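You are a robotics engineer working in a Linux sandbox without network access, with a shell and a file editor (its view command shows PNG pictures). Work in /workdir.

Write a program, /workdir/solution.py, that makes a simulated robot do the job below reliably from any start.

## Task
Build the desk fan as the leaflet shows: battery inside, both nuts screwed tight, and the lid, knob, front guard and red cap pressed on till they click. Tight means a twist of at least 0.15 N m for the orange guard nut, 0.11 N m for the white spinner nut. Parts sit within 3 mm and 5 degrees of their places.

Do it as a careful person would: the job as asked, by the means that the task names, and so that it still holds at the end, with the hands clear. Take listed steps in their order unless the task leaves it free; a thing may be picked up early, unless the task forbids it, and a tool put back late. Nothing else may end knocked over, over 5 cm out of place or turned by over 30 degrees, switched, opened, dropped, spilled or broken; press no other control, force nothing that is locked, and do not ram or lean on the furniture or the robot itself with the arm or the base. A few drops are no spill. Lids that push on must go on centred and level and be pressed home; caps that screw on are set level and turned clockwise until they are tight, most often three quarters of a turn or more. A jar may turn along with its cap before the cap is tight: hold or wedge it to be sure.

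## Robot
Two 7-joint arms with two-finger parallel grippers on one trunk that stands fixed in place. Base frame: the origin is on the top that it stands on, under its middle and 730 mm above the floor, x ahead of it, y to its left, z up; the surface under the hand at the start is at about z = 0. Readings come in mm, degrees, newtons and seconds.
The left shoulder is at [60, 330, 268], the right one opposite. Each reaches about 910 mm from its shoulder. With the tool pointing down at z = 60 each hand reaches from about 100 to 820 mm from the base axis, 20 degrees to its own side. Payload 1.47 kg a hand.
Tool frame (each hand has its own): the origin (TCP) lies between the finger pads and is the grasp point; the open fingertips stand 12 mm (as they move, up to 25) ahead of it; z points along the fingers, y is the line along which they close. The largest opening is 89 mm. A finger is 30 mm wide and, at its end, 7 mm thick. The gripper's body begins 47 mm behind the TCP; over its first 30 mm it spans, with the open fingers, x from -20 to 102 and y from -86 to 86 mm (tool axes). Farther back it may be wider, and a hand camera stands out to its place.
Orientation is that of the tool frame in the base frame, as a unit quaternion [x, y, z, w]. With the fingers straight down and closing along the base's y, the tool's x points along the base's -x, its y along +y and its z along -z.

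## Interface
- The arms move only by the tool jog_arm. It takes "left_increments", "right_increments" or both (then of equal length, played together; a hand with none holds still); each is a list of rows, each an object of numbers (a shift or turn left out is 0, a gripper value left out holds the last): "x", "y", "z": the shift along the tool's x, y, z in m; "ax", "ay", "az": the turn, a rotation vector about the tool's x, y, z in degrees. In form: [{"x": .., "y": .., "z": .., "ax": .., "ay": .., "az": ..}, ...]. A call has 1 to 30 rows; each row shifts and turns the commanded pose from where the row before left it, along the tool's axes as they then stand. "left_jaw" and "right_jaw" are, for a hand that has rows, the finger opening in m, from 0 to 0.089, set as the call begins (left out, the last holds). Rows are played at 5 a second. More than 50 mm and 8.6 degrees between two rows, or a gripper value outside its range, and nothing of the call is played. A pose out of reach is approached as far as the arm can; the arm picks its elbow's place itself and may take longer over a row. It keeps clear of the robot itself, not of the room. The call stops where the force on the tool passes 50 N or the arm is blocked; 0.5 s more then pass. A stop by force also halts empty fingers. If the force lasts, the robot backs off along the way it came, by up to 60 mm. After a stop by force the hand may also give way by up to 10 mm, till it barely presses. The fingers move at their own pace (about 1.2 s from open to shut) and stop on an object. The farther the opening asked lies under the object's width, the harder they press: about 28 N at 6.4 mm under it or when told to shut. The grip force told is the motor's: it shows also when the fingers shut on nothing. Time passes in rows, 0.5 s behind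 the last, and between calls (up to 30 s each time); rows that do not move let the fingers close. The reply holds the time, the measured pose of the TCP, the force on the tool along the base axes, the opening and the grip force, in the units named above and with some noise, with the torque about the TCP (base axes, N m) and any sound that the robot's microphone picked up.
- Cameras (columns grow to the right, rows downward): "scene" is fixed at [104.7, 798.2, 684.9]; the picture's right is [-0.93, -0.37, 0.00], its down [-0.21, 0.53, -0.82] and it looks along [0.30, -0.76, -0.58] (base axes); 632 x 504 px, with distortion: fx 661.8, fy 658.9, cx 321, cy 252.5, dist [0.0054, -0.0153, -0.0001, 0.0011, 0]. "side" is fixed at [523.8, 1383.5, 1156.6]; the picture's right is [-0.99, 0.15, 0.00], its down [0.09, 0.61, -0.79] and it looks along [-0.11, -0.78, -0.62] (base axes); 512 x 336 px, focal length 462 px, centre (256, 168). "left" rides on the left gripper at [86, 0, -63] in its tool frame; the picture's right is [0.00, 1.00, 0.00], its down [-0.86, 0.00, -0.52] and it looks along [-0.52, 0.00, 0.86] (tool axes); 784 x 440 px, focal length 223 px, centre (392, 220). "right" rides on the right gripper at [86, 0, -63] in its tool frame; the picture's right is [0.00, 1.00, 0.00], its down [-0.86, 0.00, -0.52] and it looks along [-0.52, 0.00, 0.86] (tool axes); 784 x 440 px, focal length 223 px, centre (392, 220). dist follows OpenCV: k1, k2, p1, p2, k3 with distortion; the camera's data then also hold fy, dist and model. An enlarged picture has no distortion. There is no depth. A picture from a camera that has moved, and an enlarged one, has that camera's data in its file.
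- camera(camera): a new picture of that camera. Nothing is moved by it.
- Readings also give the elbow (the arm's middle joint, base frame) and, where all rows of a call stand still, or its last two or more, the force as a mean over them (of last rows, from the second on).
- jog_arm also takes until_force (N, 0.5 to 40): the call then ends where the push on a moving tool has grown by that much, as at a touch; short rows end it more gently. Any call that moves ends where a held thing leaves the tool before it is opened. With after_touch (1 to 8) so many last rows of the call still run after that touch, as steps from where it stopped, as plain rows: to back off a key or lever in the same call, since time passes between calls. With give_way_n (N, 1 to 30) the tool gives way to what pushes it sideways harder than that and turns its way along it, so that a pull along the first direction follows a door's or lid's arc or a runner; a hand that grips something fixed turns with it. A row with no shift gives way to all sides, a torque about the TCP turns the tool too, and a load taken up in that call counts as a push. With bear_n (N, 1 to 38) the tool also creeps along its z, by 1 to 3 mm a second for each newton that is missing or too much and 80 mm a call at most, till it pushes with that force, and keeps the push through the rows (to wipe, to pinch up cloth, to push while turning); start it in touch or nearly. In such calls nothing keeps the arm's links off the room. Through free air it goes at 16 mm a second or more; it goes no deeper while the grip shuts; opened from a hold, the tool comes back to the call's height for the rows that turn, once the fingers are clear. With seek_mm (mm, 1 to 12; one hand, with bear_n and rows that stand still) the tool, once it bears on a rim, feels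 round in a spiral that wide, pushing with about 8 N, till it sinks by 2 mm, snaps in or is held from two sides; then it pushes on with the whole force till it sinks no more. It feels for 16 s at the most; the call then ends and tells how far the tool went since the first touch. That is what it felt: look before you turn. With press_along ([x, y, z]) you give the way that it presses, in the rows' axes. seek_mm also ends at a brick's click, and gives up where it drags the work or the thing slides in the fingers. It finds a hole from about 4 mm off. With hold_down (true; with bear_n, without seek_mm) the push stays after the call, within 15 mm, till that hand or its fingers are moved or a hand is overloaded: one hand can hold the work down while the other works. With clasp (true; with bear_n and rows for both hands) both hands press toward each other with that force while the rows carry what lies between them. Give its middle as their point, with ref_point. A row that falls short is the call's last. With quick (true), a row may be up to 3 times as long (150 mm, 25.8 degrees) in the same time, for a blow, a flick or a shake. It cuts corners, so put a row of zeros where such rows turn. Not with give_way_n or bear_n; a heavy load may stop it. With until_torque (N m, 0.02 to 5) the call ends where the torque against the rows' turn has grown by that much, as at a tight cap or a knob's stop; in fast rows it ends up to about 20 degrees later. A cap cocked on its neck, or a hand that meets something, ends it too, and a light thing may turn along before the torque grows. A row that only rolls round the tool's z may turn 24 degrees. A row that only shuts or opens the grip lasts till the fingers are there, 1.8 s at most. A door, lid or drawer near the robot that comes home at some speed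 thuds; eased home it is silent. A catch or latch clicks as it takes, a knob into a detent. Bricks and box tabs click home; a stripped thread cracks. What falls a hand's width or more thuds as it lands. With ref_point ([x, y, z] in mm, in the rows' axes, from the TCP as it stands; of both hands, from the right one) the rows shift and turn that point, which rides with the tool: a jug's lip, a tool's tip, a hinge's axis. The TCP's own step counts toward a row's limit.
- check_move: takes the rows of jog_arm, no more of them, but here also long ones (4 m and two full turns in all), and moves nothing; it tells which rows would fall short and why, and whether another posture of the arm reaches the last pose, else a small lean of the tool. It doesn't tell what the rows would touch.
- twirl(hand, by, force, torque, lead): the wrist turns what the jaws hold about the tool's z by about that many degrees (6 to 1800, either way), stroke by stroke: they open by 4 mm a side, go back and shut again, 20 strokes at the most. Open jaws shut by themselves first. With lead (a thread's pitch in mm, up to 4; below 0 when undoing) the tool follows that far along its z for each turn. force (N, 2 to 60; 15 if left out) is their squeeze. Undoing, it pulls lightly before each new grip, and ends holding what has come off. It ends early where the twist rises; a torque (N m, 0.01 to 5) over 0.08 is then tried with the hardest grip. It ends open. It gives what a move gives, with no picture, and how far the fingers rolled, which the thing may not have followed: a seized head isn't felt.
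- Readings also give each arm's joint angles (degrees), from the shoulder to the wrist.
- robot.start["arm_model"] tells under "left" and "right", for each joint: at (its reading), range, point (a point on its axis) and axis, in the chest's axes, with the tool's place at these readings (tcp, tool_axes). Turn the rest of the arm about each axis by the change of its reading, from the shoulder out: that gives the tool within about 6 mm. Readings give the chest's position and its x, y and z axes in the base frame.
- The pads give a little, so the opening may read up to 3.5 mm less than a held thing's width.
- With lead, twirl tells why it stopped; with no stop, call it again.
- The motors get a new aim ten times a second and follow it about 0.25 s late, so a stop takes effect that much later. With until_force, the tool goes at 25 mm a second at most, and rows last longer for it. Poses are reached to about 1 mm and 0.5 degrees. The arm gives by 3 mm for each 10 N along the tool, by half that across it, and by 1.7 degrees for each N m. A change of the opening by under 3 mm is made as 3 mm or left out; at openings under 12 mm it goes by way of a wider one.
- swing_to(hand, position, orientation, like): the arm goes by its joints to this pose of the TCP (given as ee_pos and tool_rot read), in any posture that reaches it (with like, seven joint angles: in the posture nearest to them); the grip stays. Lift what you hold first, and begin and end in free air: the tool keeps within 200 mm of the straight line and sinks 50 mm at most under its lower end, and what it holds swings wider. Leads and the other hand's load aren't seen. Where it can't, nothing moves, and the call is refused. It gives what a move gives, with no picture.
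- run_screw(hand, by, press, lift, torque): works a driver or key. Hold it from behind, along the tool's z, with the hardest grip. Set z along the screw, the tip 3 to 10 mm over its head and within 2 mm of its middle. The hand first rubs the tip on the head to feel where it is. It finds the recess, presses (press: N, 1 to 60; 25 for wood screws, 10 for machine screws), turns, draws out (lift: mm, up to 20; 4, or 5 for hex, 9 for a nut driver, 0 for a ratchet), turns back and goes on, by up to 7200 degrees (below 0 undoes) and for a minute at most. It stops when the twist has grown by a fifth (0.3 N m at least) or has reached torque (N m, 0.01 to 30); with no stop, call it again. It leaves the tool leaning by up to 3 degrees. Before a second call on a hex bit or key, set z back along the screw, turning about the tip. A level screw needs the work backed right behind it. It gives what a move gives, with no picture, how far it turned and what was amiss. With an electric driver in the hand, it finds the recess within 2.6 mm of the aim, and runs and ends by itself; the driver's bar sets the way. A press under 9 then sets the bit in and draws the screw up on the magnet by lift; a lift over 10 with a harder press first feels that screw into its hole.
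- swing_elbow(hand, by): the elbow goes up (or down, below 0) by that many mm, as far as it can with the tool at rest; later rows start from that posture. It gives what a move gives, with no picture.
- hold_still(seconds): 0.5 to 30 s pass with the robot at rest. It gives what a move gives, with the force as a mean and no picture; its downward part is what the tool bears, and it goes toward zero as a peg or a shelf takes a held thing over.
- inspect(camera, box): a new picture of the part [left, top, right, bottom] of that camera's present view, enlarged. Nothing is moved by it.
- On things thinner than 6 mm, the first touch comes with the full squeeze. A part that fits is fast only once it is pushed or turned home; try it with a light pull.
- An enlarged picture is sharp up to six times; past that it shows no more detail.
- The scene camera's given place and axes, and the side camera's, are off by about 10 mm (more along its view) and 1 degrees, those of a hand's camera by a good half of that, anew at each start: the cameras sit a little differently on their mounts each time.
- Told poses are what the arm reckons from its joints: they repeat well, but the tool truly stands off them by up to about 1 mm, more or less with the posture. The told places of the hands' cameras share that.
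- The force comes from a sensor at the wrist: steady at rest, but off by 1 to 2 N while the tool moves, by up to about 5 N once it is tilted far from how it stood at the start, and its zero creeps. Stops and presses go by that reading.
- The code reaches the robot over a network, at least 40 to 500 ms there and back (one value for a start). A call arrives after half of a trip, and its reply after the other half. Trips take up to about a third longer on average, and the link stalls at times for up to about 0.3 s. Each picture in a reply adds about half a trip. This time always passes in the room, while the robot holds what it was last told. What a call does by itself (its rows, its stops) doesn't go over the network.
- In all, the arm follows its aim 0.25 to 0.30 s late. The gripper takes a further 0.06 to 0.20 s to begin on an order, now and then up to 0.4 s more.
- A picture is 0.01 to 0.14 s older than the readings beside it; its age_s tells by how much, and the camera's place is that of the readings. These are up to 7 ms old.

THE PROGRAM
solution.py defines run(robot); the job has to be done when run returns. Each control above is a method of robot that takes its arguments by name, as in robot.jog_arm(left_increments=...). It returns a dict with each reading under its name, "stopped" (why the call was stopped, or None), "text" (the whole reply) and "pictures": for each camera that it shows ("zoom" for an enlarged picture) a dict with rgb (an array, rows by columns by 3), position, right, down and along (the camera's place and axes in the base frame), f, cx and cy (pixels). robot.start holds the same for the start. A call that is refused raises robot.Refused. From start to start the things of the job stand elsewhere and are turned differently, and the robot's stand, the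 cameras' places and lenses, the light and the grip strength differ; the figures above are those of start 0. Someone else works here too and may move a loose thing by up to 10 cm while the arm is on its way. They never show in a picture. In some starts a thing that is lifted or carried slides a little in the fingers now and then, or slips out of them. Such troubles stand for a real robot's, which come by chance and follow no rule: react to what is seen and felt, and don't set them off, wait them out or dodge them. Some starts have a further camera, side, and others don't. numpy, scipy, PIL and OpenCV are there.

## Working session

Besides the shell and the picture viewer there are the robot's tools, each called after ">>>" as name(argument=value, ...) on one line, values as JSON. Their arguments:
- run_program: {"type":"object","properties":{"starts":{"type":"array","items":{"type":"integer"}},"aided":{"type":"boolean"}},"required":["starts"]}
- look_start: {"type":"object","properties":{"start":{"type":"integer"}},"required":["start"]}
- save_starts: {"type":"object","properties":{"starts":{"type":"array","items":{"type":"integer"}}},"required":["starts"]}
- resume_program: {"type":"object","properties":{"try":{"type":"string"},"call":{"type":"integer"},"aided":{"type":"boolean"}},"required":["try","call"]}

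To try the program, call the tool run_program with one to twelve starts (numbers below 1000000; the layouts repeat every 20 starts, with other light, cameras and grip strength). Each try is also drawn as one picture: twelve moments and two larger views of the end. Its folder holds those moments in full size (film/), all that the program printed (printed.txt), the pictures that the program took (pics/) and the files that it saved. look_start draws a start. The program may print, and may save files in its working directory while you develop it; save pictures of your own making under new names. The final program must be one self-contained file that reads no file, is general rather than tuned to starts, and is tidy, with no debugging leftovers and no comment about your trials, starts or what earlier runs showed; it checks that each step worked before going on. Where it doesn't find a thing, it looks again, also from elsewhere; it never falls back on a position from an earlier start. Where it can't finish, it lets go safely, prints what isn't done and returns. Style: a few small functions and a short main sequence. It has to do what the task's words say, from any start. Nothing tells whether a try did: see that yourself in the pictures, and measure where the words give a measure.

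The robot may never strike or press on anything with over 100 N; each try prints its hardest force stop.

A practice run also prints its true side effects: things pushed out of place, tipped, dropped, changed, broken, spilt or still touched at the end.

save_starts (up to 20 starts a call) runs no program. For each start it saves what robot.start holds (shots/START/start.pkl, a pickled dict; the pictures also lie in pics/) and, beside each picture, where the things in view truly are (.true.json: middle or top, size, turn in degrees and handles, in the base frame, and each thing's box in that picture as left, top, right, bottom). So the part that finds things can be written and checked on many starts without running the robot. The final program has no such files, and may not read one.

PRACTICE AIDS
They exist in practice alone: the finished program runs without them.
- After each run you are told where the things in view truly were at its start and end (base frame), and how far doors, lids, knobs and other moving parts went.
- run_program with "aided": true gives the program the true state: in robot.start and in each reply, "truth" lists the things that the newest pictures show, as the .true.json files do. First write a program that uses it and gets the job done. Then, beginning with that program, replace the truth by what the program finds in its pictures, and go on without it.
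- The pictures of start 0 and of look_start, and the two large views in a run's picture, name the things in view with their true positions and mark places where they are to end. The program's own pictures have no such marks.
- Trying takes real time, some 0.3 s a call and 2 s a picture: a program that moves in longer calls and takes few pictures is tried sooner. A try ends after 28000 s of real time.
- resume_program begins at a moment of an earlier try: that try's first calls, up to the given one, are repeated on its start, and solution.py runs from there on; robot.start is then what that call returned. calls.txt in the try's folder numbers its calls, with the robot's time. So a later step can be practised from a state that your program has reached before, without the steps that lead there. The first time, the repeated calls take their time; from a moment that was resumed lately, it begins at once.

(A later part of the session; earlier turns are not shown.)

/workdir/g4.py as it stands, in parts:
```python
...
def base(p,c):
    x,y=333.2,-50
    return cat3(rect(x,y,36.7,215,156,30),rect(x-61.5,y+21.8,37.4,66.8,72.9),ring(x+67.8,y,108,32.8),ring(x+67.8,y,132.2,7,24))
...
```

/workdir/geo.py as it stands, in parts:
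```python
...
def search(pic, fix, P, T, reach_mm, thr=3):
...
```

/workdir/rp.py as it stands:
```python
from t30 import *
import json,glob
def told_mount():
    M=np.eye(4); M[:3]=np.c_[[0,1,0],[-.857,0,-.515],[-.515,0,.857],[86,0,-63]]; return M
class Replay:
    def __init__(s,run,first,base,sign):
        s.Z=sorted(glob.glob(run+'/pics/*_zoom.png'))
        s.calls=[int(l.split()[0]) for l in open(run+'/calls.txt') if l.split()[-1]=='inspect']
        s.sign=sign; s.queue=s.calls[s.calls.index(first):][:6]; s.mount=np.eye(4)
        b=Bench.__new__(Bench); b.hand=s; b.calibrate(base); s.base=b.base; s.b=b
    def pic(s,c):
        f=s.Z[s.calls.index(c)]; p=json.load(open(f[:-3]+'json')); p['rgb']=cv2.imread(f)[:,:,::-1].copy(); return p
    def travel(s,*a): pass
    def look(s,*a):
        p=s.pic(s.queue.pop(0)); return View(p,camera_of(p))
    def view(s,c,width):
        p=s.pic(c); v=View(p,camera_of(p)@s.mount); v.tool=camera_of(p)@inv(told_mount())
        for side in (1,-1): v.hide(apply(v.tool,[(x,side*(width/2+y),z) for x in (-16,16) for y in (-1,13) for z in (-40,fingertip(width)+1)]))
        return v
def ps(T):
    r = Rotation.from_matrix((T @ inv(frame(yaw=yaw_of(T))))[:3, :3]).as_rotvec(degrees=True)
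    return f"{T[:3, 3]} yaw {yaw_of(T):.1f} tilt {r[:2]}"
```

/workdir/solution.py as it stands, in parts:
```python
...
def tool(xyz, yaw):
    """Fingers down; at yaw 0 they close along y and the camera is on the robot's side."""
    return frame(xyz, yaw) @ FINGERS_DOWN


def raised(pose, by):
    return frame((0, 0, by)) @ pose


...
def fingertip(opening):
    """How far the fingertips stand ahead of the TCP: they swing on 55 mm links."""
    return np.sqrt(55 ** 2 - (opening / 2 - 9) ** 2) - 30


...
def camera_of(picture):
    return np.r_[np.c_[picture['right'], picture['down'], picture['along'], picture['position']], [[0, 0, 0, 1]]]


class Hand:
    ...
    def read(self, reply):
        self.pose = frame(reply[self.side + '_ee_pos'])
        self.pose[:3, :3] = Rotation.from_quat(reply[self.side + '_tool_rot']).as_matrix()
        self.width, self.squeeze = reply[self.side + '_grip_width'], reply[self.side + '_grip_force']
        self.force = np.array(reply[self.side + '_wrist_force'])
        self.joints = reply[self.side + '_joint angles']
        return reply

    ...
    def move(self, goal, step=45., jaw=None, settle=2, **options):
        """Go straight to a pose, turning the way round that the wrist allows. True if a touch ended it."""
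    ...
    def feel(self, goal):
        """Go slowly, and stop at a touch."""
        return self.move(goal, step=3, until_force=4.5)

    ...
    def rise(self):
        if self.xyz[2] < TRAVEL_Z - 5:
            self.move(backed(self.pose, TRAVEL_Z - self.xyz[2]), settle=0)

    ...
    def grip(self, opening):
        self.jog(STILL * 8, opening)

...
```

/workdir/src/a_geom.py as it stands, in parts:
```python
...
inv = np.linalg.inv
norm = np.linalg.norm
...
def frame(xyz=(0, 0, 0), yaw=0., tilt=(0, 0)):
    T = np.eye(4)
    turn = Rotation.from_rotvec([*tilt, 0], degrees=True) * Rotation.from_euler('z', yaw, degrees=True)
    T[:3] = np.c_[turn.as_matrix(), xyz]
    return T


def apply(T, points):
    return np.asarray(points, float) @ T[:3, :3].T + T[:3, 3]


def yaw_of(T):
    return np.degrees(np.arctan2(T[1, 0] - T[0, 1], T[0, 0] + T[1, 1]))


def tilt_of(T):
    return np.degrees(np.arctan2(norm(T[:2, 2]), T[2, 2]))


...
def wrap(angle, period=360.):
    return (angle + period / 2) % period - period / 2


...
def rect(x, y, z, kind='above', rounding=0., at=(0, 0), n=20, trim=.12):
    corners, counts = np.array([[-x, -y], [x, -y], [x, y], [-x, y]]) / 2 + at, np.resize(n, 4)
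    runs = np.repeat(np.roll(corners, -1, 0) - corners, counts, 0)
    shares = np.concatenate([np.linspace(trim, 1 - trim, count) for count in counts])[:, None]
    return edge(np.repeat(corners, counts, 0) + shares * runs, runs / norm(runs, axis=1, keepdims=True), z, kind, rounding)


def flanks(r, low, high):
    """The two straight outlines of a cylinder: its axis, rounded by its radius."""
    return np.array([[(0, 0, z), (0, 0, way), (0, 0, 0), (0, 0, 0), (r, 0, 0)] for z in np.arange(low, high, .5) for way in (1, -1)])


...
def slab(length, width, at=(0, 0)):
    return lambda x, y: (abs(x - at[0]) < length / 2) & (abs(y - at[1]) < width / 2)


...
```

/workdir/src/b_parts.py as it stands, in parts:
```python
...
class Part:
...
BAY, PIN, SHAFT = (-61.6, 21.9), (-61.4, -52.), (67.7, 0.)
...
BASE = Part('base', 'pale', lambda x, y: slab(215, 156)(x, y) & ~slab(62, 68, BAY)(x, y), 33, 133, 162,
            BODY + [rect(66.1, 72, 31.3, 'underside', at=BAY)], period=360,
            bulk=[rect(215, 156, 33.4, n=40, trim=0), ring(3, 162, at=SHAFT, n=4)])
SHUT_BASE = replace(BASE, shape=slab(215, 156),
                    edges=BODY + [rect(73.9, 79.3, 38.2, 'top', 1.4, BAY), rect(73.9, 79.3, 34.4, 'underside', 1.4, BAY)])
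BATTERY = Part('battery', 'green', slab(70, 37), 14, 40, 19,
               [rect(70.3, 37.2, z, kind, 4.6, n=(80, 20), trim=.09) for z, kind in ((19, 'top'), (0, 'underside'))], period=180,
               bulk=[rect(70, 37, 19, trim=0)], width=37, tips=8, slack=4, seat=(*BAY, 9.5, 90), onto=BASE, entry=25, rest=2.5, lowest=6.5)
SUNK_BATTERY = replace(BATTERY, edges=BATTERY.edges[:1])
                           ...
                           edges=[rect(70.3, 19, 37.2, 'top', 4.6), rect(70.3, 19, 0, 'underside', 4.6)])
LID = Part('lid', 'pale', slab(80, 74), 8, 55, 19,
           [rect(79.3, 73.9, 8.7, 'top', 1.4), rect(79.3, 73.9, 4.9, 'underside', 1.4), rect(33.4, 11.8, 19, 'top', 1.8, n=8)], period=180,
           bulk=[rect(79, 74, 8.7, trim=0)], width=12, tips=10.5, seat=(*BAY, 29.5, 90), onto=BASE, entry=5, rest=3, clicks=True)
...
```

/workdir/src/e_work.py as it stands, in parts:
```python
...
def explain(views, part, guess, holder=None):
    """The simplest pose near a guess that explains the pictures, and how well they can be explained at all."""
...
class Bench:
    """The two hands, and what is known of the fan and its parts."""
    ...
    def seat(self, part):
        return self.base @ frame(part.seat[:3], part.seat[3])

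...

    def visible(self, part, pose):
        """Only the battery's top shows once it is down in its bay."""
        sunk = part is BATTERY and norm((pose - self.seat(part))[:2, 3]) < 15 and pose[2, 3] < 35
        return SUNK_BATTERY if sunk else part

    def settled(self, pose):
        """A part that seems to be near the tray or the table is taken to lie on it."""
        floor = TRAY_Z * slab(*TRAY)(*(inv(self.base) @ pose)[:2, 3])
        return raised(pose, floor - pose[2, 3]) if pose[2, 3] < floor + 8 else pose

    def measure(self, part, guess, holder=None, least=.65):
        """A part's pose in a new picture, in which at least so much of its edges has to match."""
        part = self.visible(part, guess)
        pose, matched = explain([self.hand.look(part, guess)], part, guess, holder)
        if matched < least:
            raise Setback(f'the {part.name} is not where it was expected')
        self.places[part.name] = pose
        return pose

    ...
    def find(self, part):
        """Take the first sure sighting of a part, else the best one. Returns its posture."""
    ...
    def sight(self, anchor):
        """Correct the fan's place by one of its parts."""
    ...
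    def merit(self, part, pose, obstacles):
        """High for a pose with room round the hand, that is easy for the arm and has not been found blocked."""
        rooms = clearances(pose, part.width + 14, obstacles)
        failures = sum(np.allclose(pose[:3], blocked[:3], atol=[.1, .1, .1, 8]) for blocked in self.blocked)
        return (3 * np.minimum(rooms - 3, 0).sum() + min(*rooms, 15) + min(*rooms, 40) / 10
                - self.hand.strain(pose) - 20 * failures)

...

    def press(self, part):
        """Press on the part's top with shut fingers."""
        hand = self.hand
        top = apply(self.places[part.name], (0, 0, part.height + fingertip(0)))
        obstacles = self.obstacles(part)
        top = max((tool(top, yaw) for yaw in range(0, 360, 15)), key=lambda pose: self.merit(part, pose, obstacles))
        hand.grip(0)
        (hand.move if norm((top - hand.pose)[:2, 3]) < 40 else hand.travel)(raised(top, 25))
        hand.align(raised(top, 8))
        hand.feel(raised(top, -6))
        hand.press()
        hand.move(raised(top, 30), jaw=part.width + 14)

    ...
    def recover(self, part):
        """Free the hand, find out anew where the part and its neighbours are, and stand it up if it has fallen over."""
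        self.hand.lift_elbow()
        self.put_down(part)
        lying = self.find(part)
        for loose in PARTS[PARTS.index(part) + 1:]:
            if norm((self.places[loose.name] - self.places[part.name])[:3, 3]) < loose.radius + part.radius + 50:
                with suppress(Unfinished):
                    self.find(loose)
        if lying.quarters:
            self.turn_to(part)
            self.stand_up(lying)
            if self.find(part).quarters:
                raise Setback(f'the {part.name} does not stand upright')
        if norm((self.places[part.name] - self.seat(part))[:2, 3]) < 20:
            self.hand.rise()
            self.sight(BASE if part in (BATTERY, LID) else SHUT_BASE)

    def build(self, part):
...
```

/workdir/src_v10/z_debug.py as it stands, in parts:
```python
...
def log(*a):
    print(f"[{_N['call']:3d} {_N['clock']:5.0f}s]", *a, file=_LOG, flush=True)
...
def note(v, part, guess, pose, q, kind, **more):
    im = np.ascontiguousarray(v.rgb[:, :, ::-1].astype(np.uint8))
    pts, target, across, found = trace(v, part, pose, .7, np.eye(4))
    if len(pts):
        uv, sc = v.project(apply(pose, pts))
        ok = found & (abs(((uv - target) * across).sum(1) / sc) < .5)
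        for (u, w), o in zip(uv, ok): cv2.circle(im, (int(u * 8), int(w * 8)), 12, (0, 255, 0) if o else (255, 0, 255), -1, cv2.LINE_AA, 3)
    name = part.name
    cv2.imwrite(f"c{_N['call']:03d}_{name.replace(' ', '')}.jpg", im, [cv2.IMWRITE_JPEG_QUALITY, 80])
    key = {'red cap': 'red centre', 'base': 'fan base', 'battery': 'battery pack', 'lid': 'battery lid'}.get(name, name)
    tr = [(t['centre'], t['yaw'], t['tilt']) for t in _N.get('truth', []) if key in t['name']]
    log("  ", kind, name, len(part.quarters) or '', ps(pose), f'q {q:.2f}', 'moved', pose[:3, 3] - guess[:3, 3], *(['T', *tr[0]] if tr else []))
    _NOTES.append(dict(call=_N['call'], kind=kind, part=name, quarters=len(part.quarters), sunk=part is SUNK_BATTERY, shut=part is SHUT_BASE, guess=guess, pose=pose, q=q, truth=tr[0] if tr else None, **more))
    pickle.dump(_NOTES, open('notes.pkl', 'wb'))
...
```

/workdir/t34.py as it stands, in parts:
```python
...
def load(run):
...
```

```bash
cd /workdir && grep -v 'jog_a' runs/046_start98/log.txt | cut -c1-190; grep 'held thing' runs/046_start98/log.txt | cut -c1-200; diff -r src src_v10 | head -40
```

```text
[ 69     0s] CHECKPOINT 69
[ 69     0s] ===== battery
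[ 69     0s] seat [167.73 113.5   -9.5 ] 0.0
[ 71   151s] grasp [387.64 136.35  36.53] yaw -180.0 tilt [ 0.01 -8.  ] room 8.5
[ 71   151s] grasp [387.64 136.35  36.53] yaw -180.0 tilt [ 0.01 -8.  ] room 8.5
[ 74   157s]    fit battery  [388.7  135.07   4.  ] yaw 0.0 tilt [0. 0.] q 1.00 moved [-2.3  -1.28  0.  ] T [389.0, 135.0, 14.0] 0.0 0
[ 76   162s] setback the fingers met something beside the battery
[ 76   162s] SETBACK the fingers met something beside the battery
[ 76   162s] CHECKPOINT 76
[ 77   163s] swing l {'hand': 'left', 'by': 250} -> [384.1, 135.3, 47.2] y-179.5 t7.9 j [1, 154, 43] el [110, 302, 560] w 50.9 0.7 F [0.0, 0.1, 0.7] M [-0.03, -0.01, -0.01]  ['left hand out 
[ 80   166s]    fit battery  [387.94 134.25   4.  ] yaw 0.8 tilt [0. 0.] q 0.07 moved [-0.76 -0.83  0.  ] T [342.0, 118.0, 14.0] 1.0 0
[ 80   166s]    posture battery 0 [389.16 118.58   4.07] yaw 1.1 tilt [0. 0.] q 0.24
[ 80   166s]    posture battery 1 [382.68 142.51   9.92] yaw 91.4 tilt [0. 0.] q 0.30
[ 80   166s]    fit battery  [388.9  118.55   4.  ] yaw 1.1 tilt [0. 0.] q 0.25 moved [-0.27 -0.03  0.  ] T [342.0, 118.0, 14.0] 1.0 0
[ 84   180s]    fit battery  [341.65 118.37   4.  ] yaw 0.5 tilt [0. 0.] q 1.00 moved [-1.2  -0.53  0.  ] T [342.0, 118.0, 14.0] 1.0 0
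[ 84   180s]    posture battery 0 [341.06 117.81   5.49] yaw 0.5 tilt [0. 0.] q 1.00
[ 84   180s]    posture battery 1 [353.33 137.53 -36.79] yaw -179.5 tilt [0. 0.] q 0.79
[ 84   180s]    fit battery  [341.65 118.37   4.  ] yaw 0.5 tilt [0. 0.] q 1.00 moved [0.58 0.56 0.  ] T [342.0, 118.0, 14.0] 1.0 0
[ 84   180s] FOUND battery 0 [341.65 118.37   4.  ] yaw 0.5 tilt [0. 0.]
[ 85   180s]    fit rear guard  [367.1  281.5    5.98] yaw 0.0 tilt [0. 0.] q 1.00 moved [-1.97  0.09  1.98] T [368.0, 282.0, 24.0] -90.0 0
[ 85   180s] FOUND rear guard 0 [367.1  281.5    5.98] yaw 0.0 tilt [0. 0.]
[ 86   180s]    fit blade  [245.82 170.74   4.  ] yaw -2.5 tilt [0. 0.] q 0.95 moved [-2.04 -0.35  0.  ] T [240.0, 161.0, 15.0] -120.0 0
[ 86   180s] FOUND blade 0 [245.82 170.74   4.  ] yaw -2.5 tilt [0. 0.]
[ 86   180s] seat [118.38  95.52  -9.5 ] 0.0
[ 86   180s] grasp [341.65 118.37  36.17] yaw -179.5 tilt [0. 0.] room -0.1
[ 86   180s] seat [118.38  95.52  -9.5 ] 0.0
[ 86   180s] grasp [341.65 118.37  30.47] yaw -89.5 tilt [0. 0.] room 15.0
[ 90   197s]    fit battery  [341.55 117.61   4.  ] yaw 0.6 tilt [0. 0.] q 1.00 moved [-0.1  -0.76  0.  ] T [342.0, 118.0, 14.0] 1.0 0
[ 94   205s]    fit battery  [341.42 117.42   4.  ] yaw 0.4 tilt [0. 0.] q 1.00 moved [-0.13 -0.19  0.  ] T [342.0, 118.0, 14.0] 1.0 0
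[ 98   213s]    held battery  [334.06 117.26  34.55] yaw 0.6 tilt [-0. -0.] q 1.00 moved [-7.31 -0.03  0.55] T [342.0, 118.0, 44.0] 1.0 0
[105   229s] grasp [373.62 132.61  36.17] yaw -179.5 tilt [0. 0.] room 14.1
[109   237s]    fit battery  [380.94 133.56   4.13] yaw 0.5 tilt [0. 0.] q 1.00 moved [7.32 0.95 0.13] T [381.0, 133.0, 14.0] 0.0 0
[113   245s]    fit battery  [381.17 133.31   4.13] yaw 0.5 tilt [0. 0.] q 1.00 moved [ 0.23 -0.25  0.  ] T [381.0, 133.0, 14.0] 0.0 0
[116   252s] setback stopped in row 7 (left hand): the held thing left the tool; the commanded pose is now the measured one
[116   252s] SETBACK stopped in row 7 (left hand): the held thing left the tool; the commanded pose is now the measured one
[116   252s] CHECKPOINT 116
[117   253s] swing l {'hand': 'left', 'by': 250} -> [381.0, 133.0, 63.2] y-179.7 t0.5 j [0, 148, 32] el [106, 302, 561] w 28.1 0.0 F [0.1, -0.3, 0.1] M [0.05, 0.0, -0.01]  ['left hand out of
[121   259s]    fit battery  [381.24 132.48   4.13] yaw 0.5 tilt [0. 0.] q 1.00 moved [ 0.08 -0.83  0.  ] T [382.0, 132.0, 14.0] 0.0 0
[121   259s]    posture battery 0 [381.33 132.49   4.33] yaw 0.5 tilt [0. 0.] q 1.00
[121   259s]    posture battery 1 [383.88 128.71  13.85] yaw 0.5 tilt [0. 0.] q 0.90
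[121   259s]    fit battery  [381.19 132.47   4.  ] yaw 0.5 tilt [0. 0.] q 1.00 moved [-0.14 -0.02  0.  ] T [382.0, 132.0, 14.0] 0.0 0
[121   259s] FOUND battery 0 [381.19 132.47   4.  ] yaw 0.5 tilt [0. 0.]
[122   259s]    fit rear guard  [368.03 281.79   4.7 ] yaw 0.0 tilt [0. 0.] q 0.99 moved [0.93 0.29 0.7 ] T [368.0, 282.0, 24.0] -90.0 0
[122   259s] FOUND rear guard 0 [368.03 281.79   4.7 ] yaw 0.0 tilt [0. 0.]
[123   259s]    fit blade  [245.77 170.02   4.  ] yaw -2.4 tilt [0. 0.] q 0.94 moved [-0.05 -0.72  0.  ] T [240.0, 161.0, 15.0] -120.0 0
[123   259s] FOUND blade 0 [245.77 170.02   4.  ] yaw -2.4 tilt [0. 0.]
[123   259s] seat [157.93 109.62  -9.5 ] 0.0
[123   259s] grasp [381.19 132.47  36.17] yaw -179.5 tilt [0. 0.] room 8.6
[123   259s] grasp [381.19 132.47  36.17] yaw -179.5 tilt [0. 0.] room 8.6
[127   273s]    fit battery  [381.52 132.49   4.  ] yaw 0.6 tilt [0. 0.] q 1.00 moved [0.33 0.02 0.  ] T [382.0, 132.0, 14.0] 0.0 0
[134   286s]    fit battery  [381.39 132.37   4.  ] yaw 0.6 tilt [0. 0.] q 1.00 moved [-0.13 -0.12  0.  ] T [382.0, 132.0, 14.0] 0.0 0
[138   294s]    held battery  [381.33 133.19  34.9 ] yaw 0.2 tilt [0. 0.] q 1.00 moved [-0.01  0.76  0.9 ] T [381.0, 133.0, 44.0] 0.0 0
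[141   300s]    held battery  [223.97  23.09 230.95] yaw -90.2 tilt [-0.51 -0.25] q 1.00 moved [ 0.34 -0.   -8.15] T [223.0, 23.0, 240.0] -90.0 1
[142   300s]    sight base  [283.56   0.33   4.  ] yaw 0.0 tilt [0. 0.] q 0.76 moved [-1.29 -0.56  0.  ] T [284.0, 0.0, 85.0] -90.0 0
[144   306s]    held battery  [220.98  23.15  50.25] yaw -89.6 tilt [-0.14  0.16] q 1.00 moved [-0.2  0.  -0. ] T [221.0, 24.0, 59.0] -90.0 0
[148   313s]    held battery  [222.75  22.25  19.75] yaw -90.1 tilt [-0.28 -0.17] q 1.00 moved [ 0.04 -0.    0.  ] T [222.0, 23.0, 29.0] -90.0 0
[148   313s] seat [0.8  0.05 6.25] 0.3
[152   320s]    fit battery  [222.34  21.24  13.62] yaw -90.3 tilt [0. 0.] q 1.00 moved [-0.41 -1.01 -6.13] T [222.0, 21.0, 23.0] -90.0 0
[152   320s] seat [ 0.39 -0.96  0.12] 0.0
[154   328s] END real 220
[116   252s] jog_a l {'until_force': 4.5} -> [380.9, 133.0, 63.3] y-179.7 t0.5 j [0, 148, 32] el [106, 302, 561] w 28.1 0.1 F [0.0, -0.1, -0.1] M [0.01, -0.01, -0.01] stopped in row 7 (left hand): the
[116   252s] setback stopped in row 7 (left hand): the held thing left the tool; the commanded pose is now the measured one
[116   252s] SETBACK stopped in row 7 (left hand): the held thing left the tool; the commanded pose is now the measured one
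diff -r src/a_geom.py src_v10/a_geom.py
67,70c67,70
<     corners, counts = np.array([[-x, -y], [x, -y], [x, y], [-x, y]]) / 2 + at, np.resize(n, 4)
<     runs = np.repeat(np.roll(corners, -1, 0) - corners, counts, 0)
<     shares = np.concatenate([np.linspace(trim, 1 - trim, count) for count in counts])[:, None]
<     return edge(np.repeat(corners, counts, 0) + shares * runs, runs / norm(runs, axis=1, keepdims=True), z, kind, rounding)
---
>     corners = np.array([[-x, -y], [x, -y], [x, y], [-x, y]]) / 2 + at
>     runs = np.roll(corners, -1, 0) - corners
>     xy = (corners[:, None] + np.linspace(trim, 1 - trim, n)[:, None] * runs[:, None]).reshape(-1, 2)
>     return edge(xy, np.repeat(runs / norm(runs, axis=1, keepdims=True), n, 0), z, kind, rounding)
diff -r src/b_parts.py src_v10/b_parts.py
53,54c53,54
<                [rect(70.3, 37.2, z, kind, 4.6, n=(80, 20), trim=.09) for z, kind in ((19, 'top'), (0, 'underside'))], period=180,
<                bulk=[rect(70, 37, 19, trim=0)], width=37, tips=8, slack=4, seat=(*BAY, 9.5, 90), onto=BASE, entry=25, rest=2.5, lowest=6.5)
---
>                [rect(70.3, 37.2, 19, 'top', 4.6), rect(70.3, 37.2, 0, 'underside', 4.6)], period=180, bulk=[rect(70, 37, 19, trim=0)],
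>                width=37, tips=12, slack=4, seat=(*BAY, 9.5, 90), onto=BASE, entry=25, rest=2.5, lowest=2.5)
56c56
< ENDWISE_BATTERY = replace(BATTERY, width=70, turn=90, slack=8)
---
> ENDWISE_BATTERY = replace(BATTERY, width=70, tips=8, turn=90, slack=8)
80c80
<            width=38, tips=5.5, seat=(*SHAFT, 188, 0), onto=FRONT_GUARD, entry=7, rest=2, clicks=True)
---
>            width=38, tips=9, seat=(*SHAFT, 188, 0), onto=FRONT_GUARD, entry=7, rest=2, clicks=True)
diff -r src/e_work.py src_v10/e_work.py
342c342
<             if self.seated(part, max(part.rest, part.lowest)):
---
>             if self.seated(part, part.rest):
```

```bash
cd /workdir && python3 - <<'E'
p='src/a_geom.py'; s=open(p).read()
s=s.replace('''def flanks(''','''def block(x, y, z, rounding, **sampling):
    return [rect(x, y, z, 'top', rounding, **sampling), rect(x, y, 0, 'underside', rounding, **sampling)]


def flanks(''',1); open(p,'w').write(s)
p='src/b_parts.py'; s=open(p).read()
old=s[s.index("BATTERY = Part("):s.index("LID = Part(")]
new='''BATTERY = Part('battery', 'green', slab(70, 37), 14, 40, 19, block(70.3, 37.2, 19, 4.6), period=180, bulk=[rect(70, 37, 19, trim=0)],
               width=37, tips=8, slack=4, seat=(*BAY, 9.5, 90), onto=BASE, entry=25, rest=2.5, lowest=6.5)
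HELD_BATTERY = replace(BATTERY, edges=block(70.3, 37.2, 19, 4.6, n=(80, 20), trim=.09))
ENDWISE_BATTERY = replace(BATTERY, width=70, turn=90, slack=8)
FLIPPED_BATTERY = replace(ENDWISE_BATTERY, quarters=[(9.5, 18.5), (18.5, 9.5)])
EDGEWISE_BATTERY = replace(ENDWISE_BATTERY, height=37, tips=26, edges=block(70.3, 19, 37.2, 4.6), quarters=[(18.5, 9.5)])
'''
s=s.replace(old,new); open(p,'w').write(s)
p='src/e_work.py'; s=open(p).read()
old=s[s.index("    def visible("):s.index("    def settled(")]
new='''    def visible(self, part, pose, holder=None):
        """The little that the fingers leave of the battery's sides has to count for more, and only its top shows down in its bay."""
        if part is not BATTERY:
            return part
        shown = BATTERY if holder is None else HELD_BATTERY
        sunk = norm((pose - self.seat(part))[:2, 3]) < 15 and pose[2, 3] < 35
        return replace(shown, edges=shown.edges[:1]) if sunk else shown

'''
s=s.replace(old,new)
s=s.replace("part = self.visible(part, guess)\n        pose, matched = explain(","part = self.visible(part, guess, holder)\n        pose, matched = explain(")
old="    def press(self, part):\n"
new='''    def sweep_in(self, part):
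        """Push a part that hangs tilted in its bay downhill, with shut fingers that pass just over the base."""
        hand, place, obstacles = self.hand, self.places[part.name], self.obstacles(part)
        middle, downhill = apply(self.base, (*BAY, 35.5 + fingertip(0))), np.r_[place[:2, 2], 0] / norm(place[:2, 2])
        run_up = downhill * (((middle - apply(place, part.bulk[0][:, 0])) @ downhill).max() + 26)
        start = max((tool(middle - run_up, yaw_of(place) + yaw) for yaw in range(0, 360, 90)),
                    key=lambda pose: self.merit(part, pose, obstacles))
        hand.travel(raised(start, 25), jaw=0)
        hand.feel(start)
        hand.feel(frame(run_up) @ start)
        hand.move(raised(hand.pose, 50), step=10)
        hand.grip(part.width + 14)

    def press(self, part):
'''
s=s.replace(old,new,1)
old='''        if norm((self.places[part.name] - self.seat(part))[:2, 3]) < 20:
            self.hand.rise()
            self.sight(BASE if part in (BATTERY, LID) else SHUT_BASE)
'''
new='''        askew = inv(self.seat(part)) @ self.places[part.name]
        if norm(askew[:2, 3]) < 20:
            self.hand.rise()
            self.sight(BASE if part in (BATTERY, LID) else SHUT_BASE)
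            if part is BATTERY and tilt_of(askew) > 8 and abs(wrap(yaw_of(askew), 180)) < 15:
                self.sweep_in(part)
                self.find(part)
'''
assert old in s; s=s.replace(old,new); open(p,'w').write(s)
p='src/z_debug.py'; s=open(p).read()
s=s.replace("sunk=part is SUNK_BATTERY","sunk=part.name == 'battery' and len(part.edges) == 1"); open(p,'w').write(s)
E
cat > t43.py <<'E'
from rp import *
run='runs/043_start115'
L=Replay(run,6,frame((284,0,4)),1); Rr=Replay(run,26,frame((284,0,4)),-1)
old=pickle.load(open('runs/040_start98/state_68.pkl','rb'))
hands=[]
for (told,mount,lens),R,side in zip(old['hands'],(L,Rr),('left','right')):
    j=json.load(open(f'{run}/pics/000_{side}.json')); lens=dict(lens,f=j['f'],cx=j['cx'],cy=j['cy'])
    print(abs(told-told_mount()).max().round(3),lens)
    hands.append((told,told@R.mount,lens))
st=dict(old,hands=hands,base=L.base,active=0,held=None,recovering=True,call=202,fitted=[])
print({k:v[:3,3] for k,v in st['places'].items()})
pickle.dump(st,open('state115.pkl','wb'))
E
python3 t43.py && ./build.sh e_work.py state115.pkl && echo '_b=Bench.build; Bench.build=lambda b,p: _b(b,p) if p in (BATTERY, LID) else None' >> solution.py
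```

```text
1.3 {'f': 222.8, 'cx': 392.0, 'cy': 220.0, 'rgb': (440, 784, 3)}
0.748 {'f': 222.8, 'cx': 392.0, 'cy': 220.0, 'rgb': (440, 784, 3)}
{'battery': array([391. , 136.4,   4. ]), 'lid': array([ 225.3, -150.9,    4. ]), 'knob': array([ 215.1, -238.4,    4. ]), 'rear guard': array([369.1, 281.4,   6.6]), 'guard nut': array([ 325.2, -134. ,    4. ]), 'blade': array([247.9, 171.1,   4. ]), 'spinner nut': array([ 400.1, -134. ,    4. ]), 'front guard': array([ 367. , -281.3,    4. ]), 'red cap': array([ 215.1, -308.2,    4. ])}
1105 ../solution.py
```

>>> resume_program(try="043_start115", call=202, aided=true)

```text
start 115: the program ran to its end; ended at 611 s after 158 calls; force stops 2, the hardest at 53 N; side effects: none; picture: runs/047_start115/film.png
truly, at the start (base frame, mm): desk fan base middle [284.0, 0.0, 85.0], turned -90.0 degrees; green battery pack middle [389.0, 135.0, 14.0], turned 0.0 degrees; white rear guard middle [368.0, 282.0, 24.0], turned -90.0 degrees; blue fan blade middle [240.0, 161.0, 15.0], turned -120.0 degrees; grey battery lid middle [224.0, -152.0, 14.0], turned -90.0 degrees; yellow speed knob middle [214.0, -240.0, 13.0], turned -90.0 degrees; orange guard nut middle [324.0, -135.0, 11.0], turned -90.0 degrees; white spinner nut middle [399.0, -135.0, 15.0], turned -90.0 degrees; blue rimmed front guard middle [366.0, -282.0, 33.0], turned -90.0 degrees; red centre cap middle [214.0, -310.0, 13.0], turned -90.0 degrees; black parts tray middle [314.0, 0.0, 4.0], turned -90.0 degrees; fan leaflet middle [581.0, 310.0, 133.0], turned -90.0 degrees
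truly, at the end (base frame, mm): desk fan base middle [285.0, 1.0, 85.0], turned -90.0 degrees; green battery pack middle [222.0, 24.0, 23.0], turned -90.0 degrees; white rear guard middle [369.0, 283.0, 24.0], turned -90.0 degrees; blue fan blade middle [240.0, 162.0, 15.0], turned -120.0 degrees; grey battery lid middle [223.0, 24.0, 43.0], turned -90.0 degrees; yellow speed knob middle [214.0, -239.0, 13.0], turned -90.0 degrees; orange guard nut middle [325.0, -134.0, 11.0], turned -90.0 degrees; blue rimmed front guard middle [366.0, -281.0, 33.0], turned -90.0 degrees; red centre cap middle [215.0, -309.0, 13.0], turned -90.0 degrees; fan leaflet middle [581.0, 310.0, 133.0], turned -90.0 degrees
```

```bash
cd /workdir && sed -n '1,/===== lid/p' runs/047_start115/log.txt | grep -v 'posture' | cut -c1-205 | sed -n '1,75p'; grep -n 'SETBACK' runs/047_start115/log.txt | cut -c1-200
```

```text
[203     0s] CHECKPOINT 203
[203     0s] ===== battery
[204   345s] swing l {'hand': 'left', 'by': 250} -> [222.4, 22.3, 88.4] y89.8 t0.3 j [-9, 153, -27] el [64, 325, 566] w 36.8 22.4 F [0.2, -0.2, -0.4] M [0.03, 0.02, 0.0]  ['left hand out of reach, approach
[205   348s] jog_a l {'left_jaw': 0.041} -> [222.4, 22.3, 88.3] y89.8 t0.3 j [-9, 153, -27] el [64, 325, 566] w 41.2 0.1 F [-0.1, -0.4, 0.7] M [0.07, -0.02, 0.0]  
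[206   349s] jog_a l  -> [222.3, 22.4, 113.5] y89.8 t0.4 j [-13, 152, -27] el [55, 343, 565] w 41.2 0.0 F [0.1, -0.4, 0.3] M [0.06, 0.01, 0.0]  
[207   351s] jog_a l {'left_jaw': 0.051} -> [222.4, 22.2, 132.9] y89.8 t0.4 j [-16, 150, -26] el [52, 357, 564] w 51.2 0.0 F [0.3, 0.3, 0.5] M [-0.03, 0.03, -0.01]  
[208   351s]    fit battery  [391.   136.35   4.  ] yaw 0.0 tilt [0. 0.] q 0.00 moved [-0.  0.  0.] T [221.0, 22.0, 23.0] -90.0 0
[208   351s]    fit battery 2 [391.   136.35   4.  ] yaw 0.0 tilt [0. 0.] q 0.00 moved [-0.  0.  0.] T [221.0, 22.0, 23.0] -90.0 0
[209   354s] jog_a l  -> [221.8, 22.6, 270.8] y89.8 t0.4 j [-26, 134, -27] el [29, 403, 555] w 51.2 0.0 F [-0.3, -0.1, 0.5] M [0.01, -0.05, -0.01]  
[210   358s] jog_a l  -> [283.8, -0.1, 288.1] y0.2 t0.3 j [-16, 123, -119] el [70, 368, 563] w 51.2 0.1 F [0.1, 0.0, 0.4] M [0.01, 0.02, -0.01]  
[212   358s]    fit battery  [221.44  24.72   4.  ] yaw 89.9 tilt [0. 0.] q 1.00 moved [-0.06  0.89  0.  ] T [221.0, 22.0, 23.0] -90.0 0
[214   361s] jog_a l  -> [283.9, 60.4, 288.4] y0.2 t0.3 j [-27, 131, -121] el [54, 419, 552] w 51.2 0.1 F [0.0, -0.3, 0.4] M [0.06, -0.01, -0.01]  
[216   363s] jog_a l  -> [284.1, -0.0, 288.4] y0.2 t0.3 j [-16, 123, -120] el [69, 367, 563] w 51.2 0.1 F [-0.2, -0.1, 0.7] M [0.02, -0.04, 0.0]  
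[216   363s]    confirm battery  [220.3   23.16  13.1 ] yaw 90.0 tilt [0. 0.] q 1.00 moved [-1.15 -1.56  9.1 ] T [221.0, 22.0, 23.0] -90.0 0
[216   363s] FOUND battery 0 [220.3   23.16  13.1 ] yaw 90.0 tilt [0. 0.]
[217   363s]    fit blade  [245.2  171.24   4.  ] yaw -3.9 tilt [0. 0.] q 0.95 moved [-2.66  0.15  0.  ] T [240.0, 161.0, 15.0] -120.0 0
[217   363s] FOUND blade 0 [245.2  171.24   4.  ] yaw -3.9 tilt [0. 0.]
[218   363s]    sight base  [282.62   0.74   4.  ] yaw -0.0 tilt [0. 0.] q 0.86 moved [-0.88  0.91  0.  ] T [283.0, 0.0, 85.0] -90.0 0
[218   363s] seat [-0.74  0.48 -0.4 ] 0.0
[218   363s] CHECKPOINT 218
[218   363s] ===== lid
78:[268   456s] SETBACK no click
117:[303   510s] SETBACK no click
```

```bash
cd /workdir && sed -n '/===== lid/,$p' runs/047_start115/log.txt | grep -v 'posture' | grep -v "until_force': 6" | sed -e 's/ j \[[^]]*\] el \[[^]]*\]//' | cut -c1-190 | sed -n '14,62p'; sed -n 198,208p runs/043_start115/calls.txt | tr '\n' ';'; echo; sed -n 198,208p runs/047_start115/calls.txt | tr '\n' ';'
```

```text
[234   401s]    held lid  [ 224.38 -154.14   33.23] yaw 90.1 tilt [ 0. -0.] q 1.00 moved [-0.05  0.01 -0.77] T [224.0, -152.0, 43.0] -90.0 0
[235   403s] jog_a r  -> [223.9, -151.8, 269.6] y-89.8 t0.1 w 12.0 20.6 F [-0.1, 0.2, 0.1] M [-0.02, -0.01, -0.01]  
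[236   406s] jog_a r  -> [221.4, 24.1, 269.7] y-90.4 t0.0 w 12.0 20.6 F [-0.4, -0.1, 0.1] M [0.03, -0.05, 0.0]  
[237   406s]    held lid  [222.2   22.13 233.34] yaw 89.5 tilt [-0.19 -0.14] q 1.00 moved [ 0.14 -0.   -0.  ] T [221.0, 25.0, 244.0] -90.0 0
[238   406s]    sight base  [283.92  -0.79   4.  ] yaw -0.0 tilt [0. 0.] q 0.59 moved [ 1.3  -1.53  0.  ] T [283.0, 0.0, 85.0] -90.0 0
[239   410s] jog_a r  -> [221.6, 22.1, 87.1] y-89.9 t0.2 w 12.0 20.6 F [-0.3, -0.1, 0.2] M [0.01, -0.03, -0.01]  
[240   410s]    held lid  [222.19  20.18  50.74] yaw 89.9 tilt [-0.11 -0.15] q 1.00 moved [-0.23 -0.    0.  ] T [221.0, 23.0, 61.0] -90.0 0
[242   414s] jog_a r {'until_force': 4.5} -> [221.9, 23.2, 73.3] y-89.8 t0.7 w 12.0 19.8 F [0.0, 0.3, 0.5] M [0.0, -0.03, 0.0] stopped in row 5 (right hand): TOUCH 
[243   414s]    held lid  [222.33  21.51  36.92] yaw 90.2 tilt [ 0.24 -0.19] q 1.00 moved [-0.19  0.    0.  ] T [222.0, 24.0, 47.0] -90.0 1
[243   414s] seat [0.   0.37 3.42] 0.3
[244   417s] jog_a r {'right_jaw': 0.02} -> [221.9, 23.1, 73.3] y-89.8 t1.0 w 20.0 0.1 F [0.0, 0.1, 0.3] M [0.0, -0.01, -0.01]  
[245   418s] jog_a r  -> [221.7, 22.7, 98.2] y-89.8 t0.9 w 20.0 0.1 F [-0.1, -0.1, 0.2] M [0.02, 0.0, -0.01]  
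[246   420s] jog_a r {'right_jaw': 0.026} -> [222.5, 22.4, 118.1] y-89.8 t0.9 w 26.0 0.0 F [-0.2, 0.0, 0.4] M [0.02, -0.03, -0.01]  
[247   420s]    fit lid  [222.13  23.28  36.17] yaw 90.7 tilt [0. 0.] q 1.00 moved [-0.21  1.77 -0.76] T [221.0, 24.0, 46.0] -89.0 3
[247   420s] seat [-0.2   2.14  2.67] 0.0
[248   423s] jog_a r {'right_jaw': 0.0} -> [222.4, 22.4, 118.0] y-89.8 t0.9 w 0.0 21.7 F [-0.3, -0.1, 0.4] M [0.02, -0.04, -0.01]  
[249   426s] jog_a r  -> [221.4, 22.8, 104.3] y-135.0 t0.3 w 0.0 21.4 F [-0.1, 0.0, 0.5] M [0.01, -0.01, -0.01]  
[251   430s] jog_a r {'until_force': 4.5} -> [222.3, 23.7, 79.4] y-134.9 t0.0 w 0.0 21.1 F [-0.2, 0.1, 0.9] M [0.02, -0.02, 0.0] stopped in row 5 (right hand): TOUCH 
[252   431s] jog_a r  -> [222.4, 23.8, 79.3] y-134.9 t0.1 w 0.0 21.6 F [-0.2, -0.3, 2.8] M [0.04, -0.03, 0.01]  
[253   433s] jog_a r  -> [222.8, 24.3, 79.4] y-135.0 t0.3 w 0.0 21.3 F [-1.0, -2.0, 7.3] M [0.04, -0.02, 0.01]  
[254   435s] jog_a r  -> [222.8, 24.3, 79.3] y-135.0 t0.4 w 0.0 21.3 F [-0.4, -1.3, 8.7] M [0.07, -0.05, 0.01]  
[255   436s] jog_a r  -> [222.8, 24.5, 79.2] y-135.0 t0.5 w 0.0 22.0 F [-1.4, -3.6, 13.5] M [0.06, -0.05, 0.01]  
[256   438s] jog_a r  -> [223.0, 24.8, 79.2] y-135.0 t0.5 w 0.0 21.5 F [-1.8, -4.5, 15.7] M [0.07, -0.04, 0.01]  
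[257   439s] jog_a r  -> [223.2, 25.1, 79.2] y-134.9 t0.7 w 0.0 21.4 F [-2.8, -6.8, 20.5] M [0.07, -0.04, 0.01]  
[258   441s] jog_a r  -> [223.3, 25.4, 79.1] y-135.0 t0.7 w 0.0 21.4 F [-4.1, -6.3, 22.1] M [0.1, 0.0, -0.07]  
[259   442s] jog_a r  -> [223.3, 25.8, 79.0] y-135.0 t1.0 w 0.0 21.7 F [-3.3, -8.1, 26.2] M [0.1, -0.05, -0.06]  
[260   444s] jog_a r  -> [223.4, 26.2, 79.0] y-135.1 t0.9 w 0.0 21.8 F [-3.9, -9.0, 28.4] M [0.1, -0.05, -0.09]  
[261   446s] jog_a r  -> [223.5, 26.5, 78.9] y-135.1 t1.2 w 0.0 21.1 F [-4.8, -8.3, 30.0] M [0.13, -0.04, -0.11]  
[262   447s] jog_a r  -> [223.6, 26.9, 78.9] y-135.1 t1.2 w 0.0 21.7 F [-5.8, -10.4, 34.7] M [0.14, -0.03, -0.14]  
[263   449s] jog_a r  -> [223.6, 27.4, 79.0] y-135.1 t1.2 w 0.0 21.7 F [-6.4, -11.3, 37.1] M [0.14, -0.04, -0.16]  
[264   450s] jog_a r  -> [223.8, 27.8, 78.9] y-135.1 t1.4 w 0.0 21.4 F [-7.7, -11.7, 41.0] M [0.16, -0.01, -0.17]  
[265   452s] jog_a r  -> [223.8, 28.1, 78.7] y-135.2 t1.6 w 0.0 21.0 F [-6.4, -12.1, 42.5] M [0.17, -0.07, -0.19]  
[266   454s] jog_a r  -> [223.8, 28.6, 78.7] y-135.2 t1.6 w 0.0 21.4 F [-7.7, -12.9, 46.7] M [0.2, -0.05, -0.12]  
[267   455s] jog_a r  -> [224.1, 29.0, 79.3] y-135.3 t1.8 w 0.4 0.0 F [-0.6, 0.2, 3.0] M [-0.07, 0.0, -0.01] stopped in row 3 (right hand): the force on the tool passed its limit at 53 N (th
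[268   456s] jog_a r {'right_jaw': 0.026} -> [222.3, 23.2, 108.6] y-134.8 t0.1 w 26.0 0.1 F [-0.1, 0.0, 0.5] M [-0.01, -0.01, -0.01]  ['stops so far: 1, the hardest at 53 N']
[268   456s] SETBACK no click
[268   456s] CHECKPOINT 268
[269   457s] swing r {'hand': 'right', 'by': 250} -> [222.2, 23.2, 108.5] y-134.8 t0.2 w 26.0 0.0 F [-0.1, 0.0, 0.5] M [0.0, -0.02, 0.0]  ['right hand out of reach, approached as far as the 
[270   459s] jog_a r  -> [221.8, 22.9, 133.5] y-134.8 t0.1 w 26.0 0.1 F [-0.2, 0.1, 0.5] M [-0.01, -0.03, 0.0]  ['stops so far: 1, the hardest at 53 N']
[271   460s] jog_a r {'right_jaw': 0.026} -> [222.1, 23.4, 153.7] y-134.8 t0.2 w 26.0 0.0 F [-0.3, 0.2, 0.7] M [-0.02, -0.04, -0.01]  ['stops so far: 1, the hardest at 53 N']
[272   460s]    fit lid  [221.74  26.35  36.17] yaw 90.9 tilt [0. 0.] q 0.84 moved [-0.39  3.07  0.  ] T [222.0, 28.0, 45.0] -90.0 4
[273   463s] jog_a r  -> [221.9, 23.1, 270.2] y-134.8 t0.3 w 26.0 0.0 F [0.0, 0.1, 0.2] M [0.0, 0.0, -0.01]  ['stops so far: 1, the hardest at 53 N']
[275   465s] jog_a r  -> [222.0, -36.4, 270.1] y-134.8 t0.2 w 26.0 0.1 F [-0.1, 0.2, 0.5] M [-0.02, -0.01, 0.0]  ['stops so far: 1, the hardest at 53 N']
[277   467s] jog_a r  -> [222.1, 23.3, 269.9] y-134.8 t0.2 w 26.0 0.1 F [0.1, 0.1, 0.7] M [-0.01, 0.0, 0.0]  ['stops so far: 1, the hardest at 53 N']
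[277   467s]    confirm lid  [221.81  26.97  36.17] yaw 90.5 tilt [0. 0.] q 0.98 moved [0.07 0.62 0.  ] T [222.0, 28.0, 45.0] -90.0 4
[277   467s] FOUND lid 0 [221.81  26.97  36.17] yaw 90.5 tilt [0. 0.]
[278   467s]    fit blade  [246.28 169.31   4.  ] yaw -5.6 tilt [0. 0.] q 0.95 moved [ 1.08 -1.93  0.  ] T [240.0, 161.0, 15.0] -120.0 0
[278   467s] FOUND blade 0 [246.28 169.31   4.  ] yaw -5.6 tilt [0. 0.]
[279   467s]    sight base  [283.77  -0.26   4.  ] yaw -0.2 tilt [0. 0.] q 0.61 moved [-0.15  0.53  0.  ] T [284.0, 1.0, 85.0] -90.0 0
198 335.6 s jog_arm;199 339.2 s jog_arm;200 339.3 s inspect;201 339.8 s inspect;202 342.8 s jog_arm;203 343.7 s swing_elbow;204 346.1 s jog_arm;205 347.7 s jog_arm;206 349.3 s jog_arm;207 349.4 s inspect;208 352.4 s jog_arm;
198 335.6 s jog_arm;199 339.2 s jog_arm;200 339.3 s inspect;201 339.8 s inspect;202 343.1 s jog_arm;203 344.2 s hold_still;204 345.1 s swing_elbow;205 347.5 s jog_arm;206 349.1 s jog_arm;207 350.8 s jog_arm;208 350.9 s inspect;
```

```bash
cd /workdir && cat > t44.py <<'E'
import glob,re,collections,numpy as np
R={'lid':55,'knob':14,'front guard':90,'red cap':19,'rear guard':87,'battery':40}
D=collections.defaultdict(list)
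for f in sorted(glob.glob('runs/03[3-7]*/log.txt')+glob.glob('runs/040*/log.txt')):
    part=None; prev=''
    L=open(f).read().split('\n')
    for i,l in enumerate(L):
        if '=====' in l: part=l.split('=====')[1].strip()
        m=re.search(r'\] seat \[(.*)\] (\S+)',l)
        if m and part in R:
            e=np.array(m.group(1).split(),float); t=float(m.group(2))
            if np.hypot(*e[:2])<6 and e[2]<12:
                kind='held' if ' held ' in L[i-1] else 'free'
                D[part,kind].append(e[2]+R[part]*np.radians(t))
for k,v in sorted(D.items()): print(k,len(v),np.round(np.percentile(v,[0,10,50,90,95,100]),1), np.round(sorted(v)[-8:],1))
E
python3 t44.py; grep -c 'no click' runs/03[3-7]*/log.txt runs/040*/log.txt | grep -v ':0'; grep -h 'seat \[' runs/047_start115/log.txt | tail -8
```

```text
('battery', 'free') 50 [-4.4 -0.1  0.4  2.6  2.7  2.9] [2.5 2.6 2.6 2.7 2.7 2.8 2.9 2.9]
('battery', 'held') 85 [ 1.8  2.3  3.8 12.4 12.8 13.5] [12.4 12.5 12.7 12.8 12.9 12.9 13.2 13.5]
('front guard', 'free') 47 [1.  1.3 1.7 1.9 2.  2.1] [1.8 1.9 1.9 1.9 2.  2.  2.1 2.1]
('front guard', 'held') 49 [1.3 1.6 2.1 3.7 4.5 9.7] [3.  3.5 3.6 3.9 4.2 4.7 5.9 9.7]
('knob', 'free') 48 [0.1 0.5 0.9 1.4 1.4 2.8] [1.4 1.4 1.4 1.4 1.4 1.4 1.7 2.8]
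('knob', 'held') 68 [ 0.2  0.6  1.3 10.3 10.4 11.6] [10.3 10.3 10.4 10.4 10.4 10.5 10.7 11.6]
('lid', 'free') 48 [-0.1  0.4  0.8  1.2  1.3  1.7] [1.2 1.2 1.2 1.3 1.3 1.4 1.6 1.7]
('lid', 'held') 48 [0.2 0.7 1.2 2.1 3.1 4.2] [2.  2.  2.1 2.3 2.3 3.6 4.1 4.2]
('rear guard', 'free') 47 [-0.2  0.1  0.5  0.9  1.   1.3] [0.9 0.9 0.9 0.9 1.  1.  1.2 1.3]
('rear guard', 'held') 87 [0.9 2.3 3.7 5.1 5.2 6.6] [5.1 5.2 5.2 5.2 5.9 6.  6.1 6.6]
('red cap', 'free') 46 [0.2 0.8 1.4 1.7 2.2 2.5] [1.7 1.7 1.7 1.8 2.1 2.2 2.3 2.5]
('red cap', 'held') 55 [0.3 1.2 1.7 5.5 5.8 6. ] [5.4 5.4 5.5 5.7 5.7 5.8 5.8 6. ]
[218   363s] seat [-0.74  0.48 -0.4 ] 0.0
[218   363s] seat [   4.27 -173.58  -29.5 ] 0.0
[243   414s] seat [0.   0.37 3.42] 0.3
[247   420s] seat [-0.2   2.14  2.67] 0.0
[279   467s] seat [-0.43  5.12  2.67] 0.0
[314   521s] seat [0.56 8.56 2.67] 0.0
[338   568s] seat [-0.12 -0.61  1.97] 0.4
[342   575s] seat [-0.14 -0.07  1.97] 0.0
```

```bash
cd /workdir && cat > src/y_bay.py <<'E'

# ---- practice only: leave the battery askew in the bay, then let the recovery work
_old = pickle.loads(__import__('base64').b64decode(_STATE))
_i = Bench.__init__
def _i3(b, robot):
    _i(b, robot)
    for h, (told, mount, _) in zip(b.hands, _old['hands']):
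        pic = robot.camera(camera=h.side)['pictures'][h.side]
        h.told_mount = inv(h.pose) @ camera_of(pic); h.mount = h.told_mount @ inv(told) @ mount
    h = b.hand
    h.move(frame(OFFSET) @ h.pose)
    h.feel(raised(h.pose, -30)); h.grip(41); h.move(raised(h.pose, 60)); h.grip(51)
    robot.camera(camera='left'); log('TRUTH', [(t['centre'], t['yaw'], t['tilt']) for t in robot.camera(camera='left').get('truth', []) if 'pack' in t['name']])
Bench.__init__ = _i3
_b = Bench.build; Bench.build = lambda b, p: _b(b, p) if p is BATTERY else None
E
./build.sh e_work.py state115.pkl && cat src/y_bay.py >> solution.py && echo 'OFFSET=(6,0,0)' >> solution.py
```

```text
1105 ../solution.py
```

>>> resume_program(try="043_start115", call=202, aided=true)

```text
start 115: the program ran to its end; ended at 581 s after 164 calls; force stops 0; side effects: none; picture: runs/048_start115/film.png
truly, at the start (base frame, mm): desk fan base middle [284.0, 0.0, 85.0], turned -90.0 degrees; green battery pack middle [389.0, 135.0, 14.0], turned 0.0 degrees; white rear guard middle [368.0, 282.0, 24.0], turned -90.0 degrees; blue fan blade middle [240.0, 161.0, 15.0], turned -120.0 degrees; grey battery lid middle [224.0, -152.0, 14.0], turned -90.0 degrees; yellow speed knob middle [214.0, -240.0, 13.0], turned -90.0 degrees; orange guard nut middle [324.0, -135.0, 11.0], turned -90.0 degrees; white spinner nut middle [399.0, -135.0, 15.0], turned -90.0 degrees; blue rimmed front guard middle [366.0, -282.0, 33.0], turned -90.0 degrees; red centre cap middle [214.0, -310.0, 13.0], turned -90.0 degrees; black parts tray middle [314.0, 0.0, 4.0], turned -90.0 degrees; fan leaflet middle [581.0, 310.0, 133.0], turned -90.0 degrees
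truly, at the end (base frame, mm): desk fan base middle [283.0, 0.0, 85.0], turned -90.0 degrees; green battery pack middle [222.0, 22.0, 29.0], turned -90.0 degrees; white rear guard middle [368.0, 282.0, 24.0], turned -90.0 degrees; blue fan blade middle [240.0, 161.0, 15.0], turned -120.0 degrees; grey battery lid middle [224.0, -152.0, 14.0], turned -90.0 degrees; yellow speed knob middle [214.0, -240.0, 13.0], turned -90.0 degrees; orange guard nut middle [324.0, -135.0, 11.0], turned -90.0 degrees; white spinner nut middle [399.0, -135.0, 15.0], turned -90.0 degrees; blue rimmed front guard middle [366.0, -282.0, 33.0], turned -90.0 degrees; red centre cap middle [214.0, -310.0, 13.0], turned -90.0 degrees; fan leaflet middle [581.0, 310.0, 133.0], turned -90.0 degrees
Not done: battery, lid, knob, rear guard, guard nut, blade, spinner nut, front guard, red cap, because the battery could not be fitted.
```

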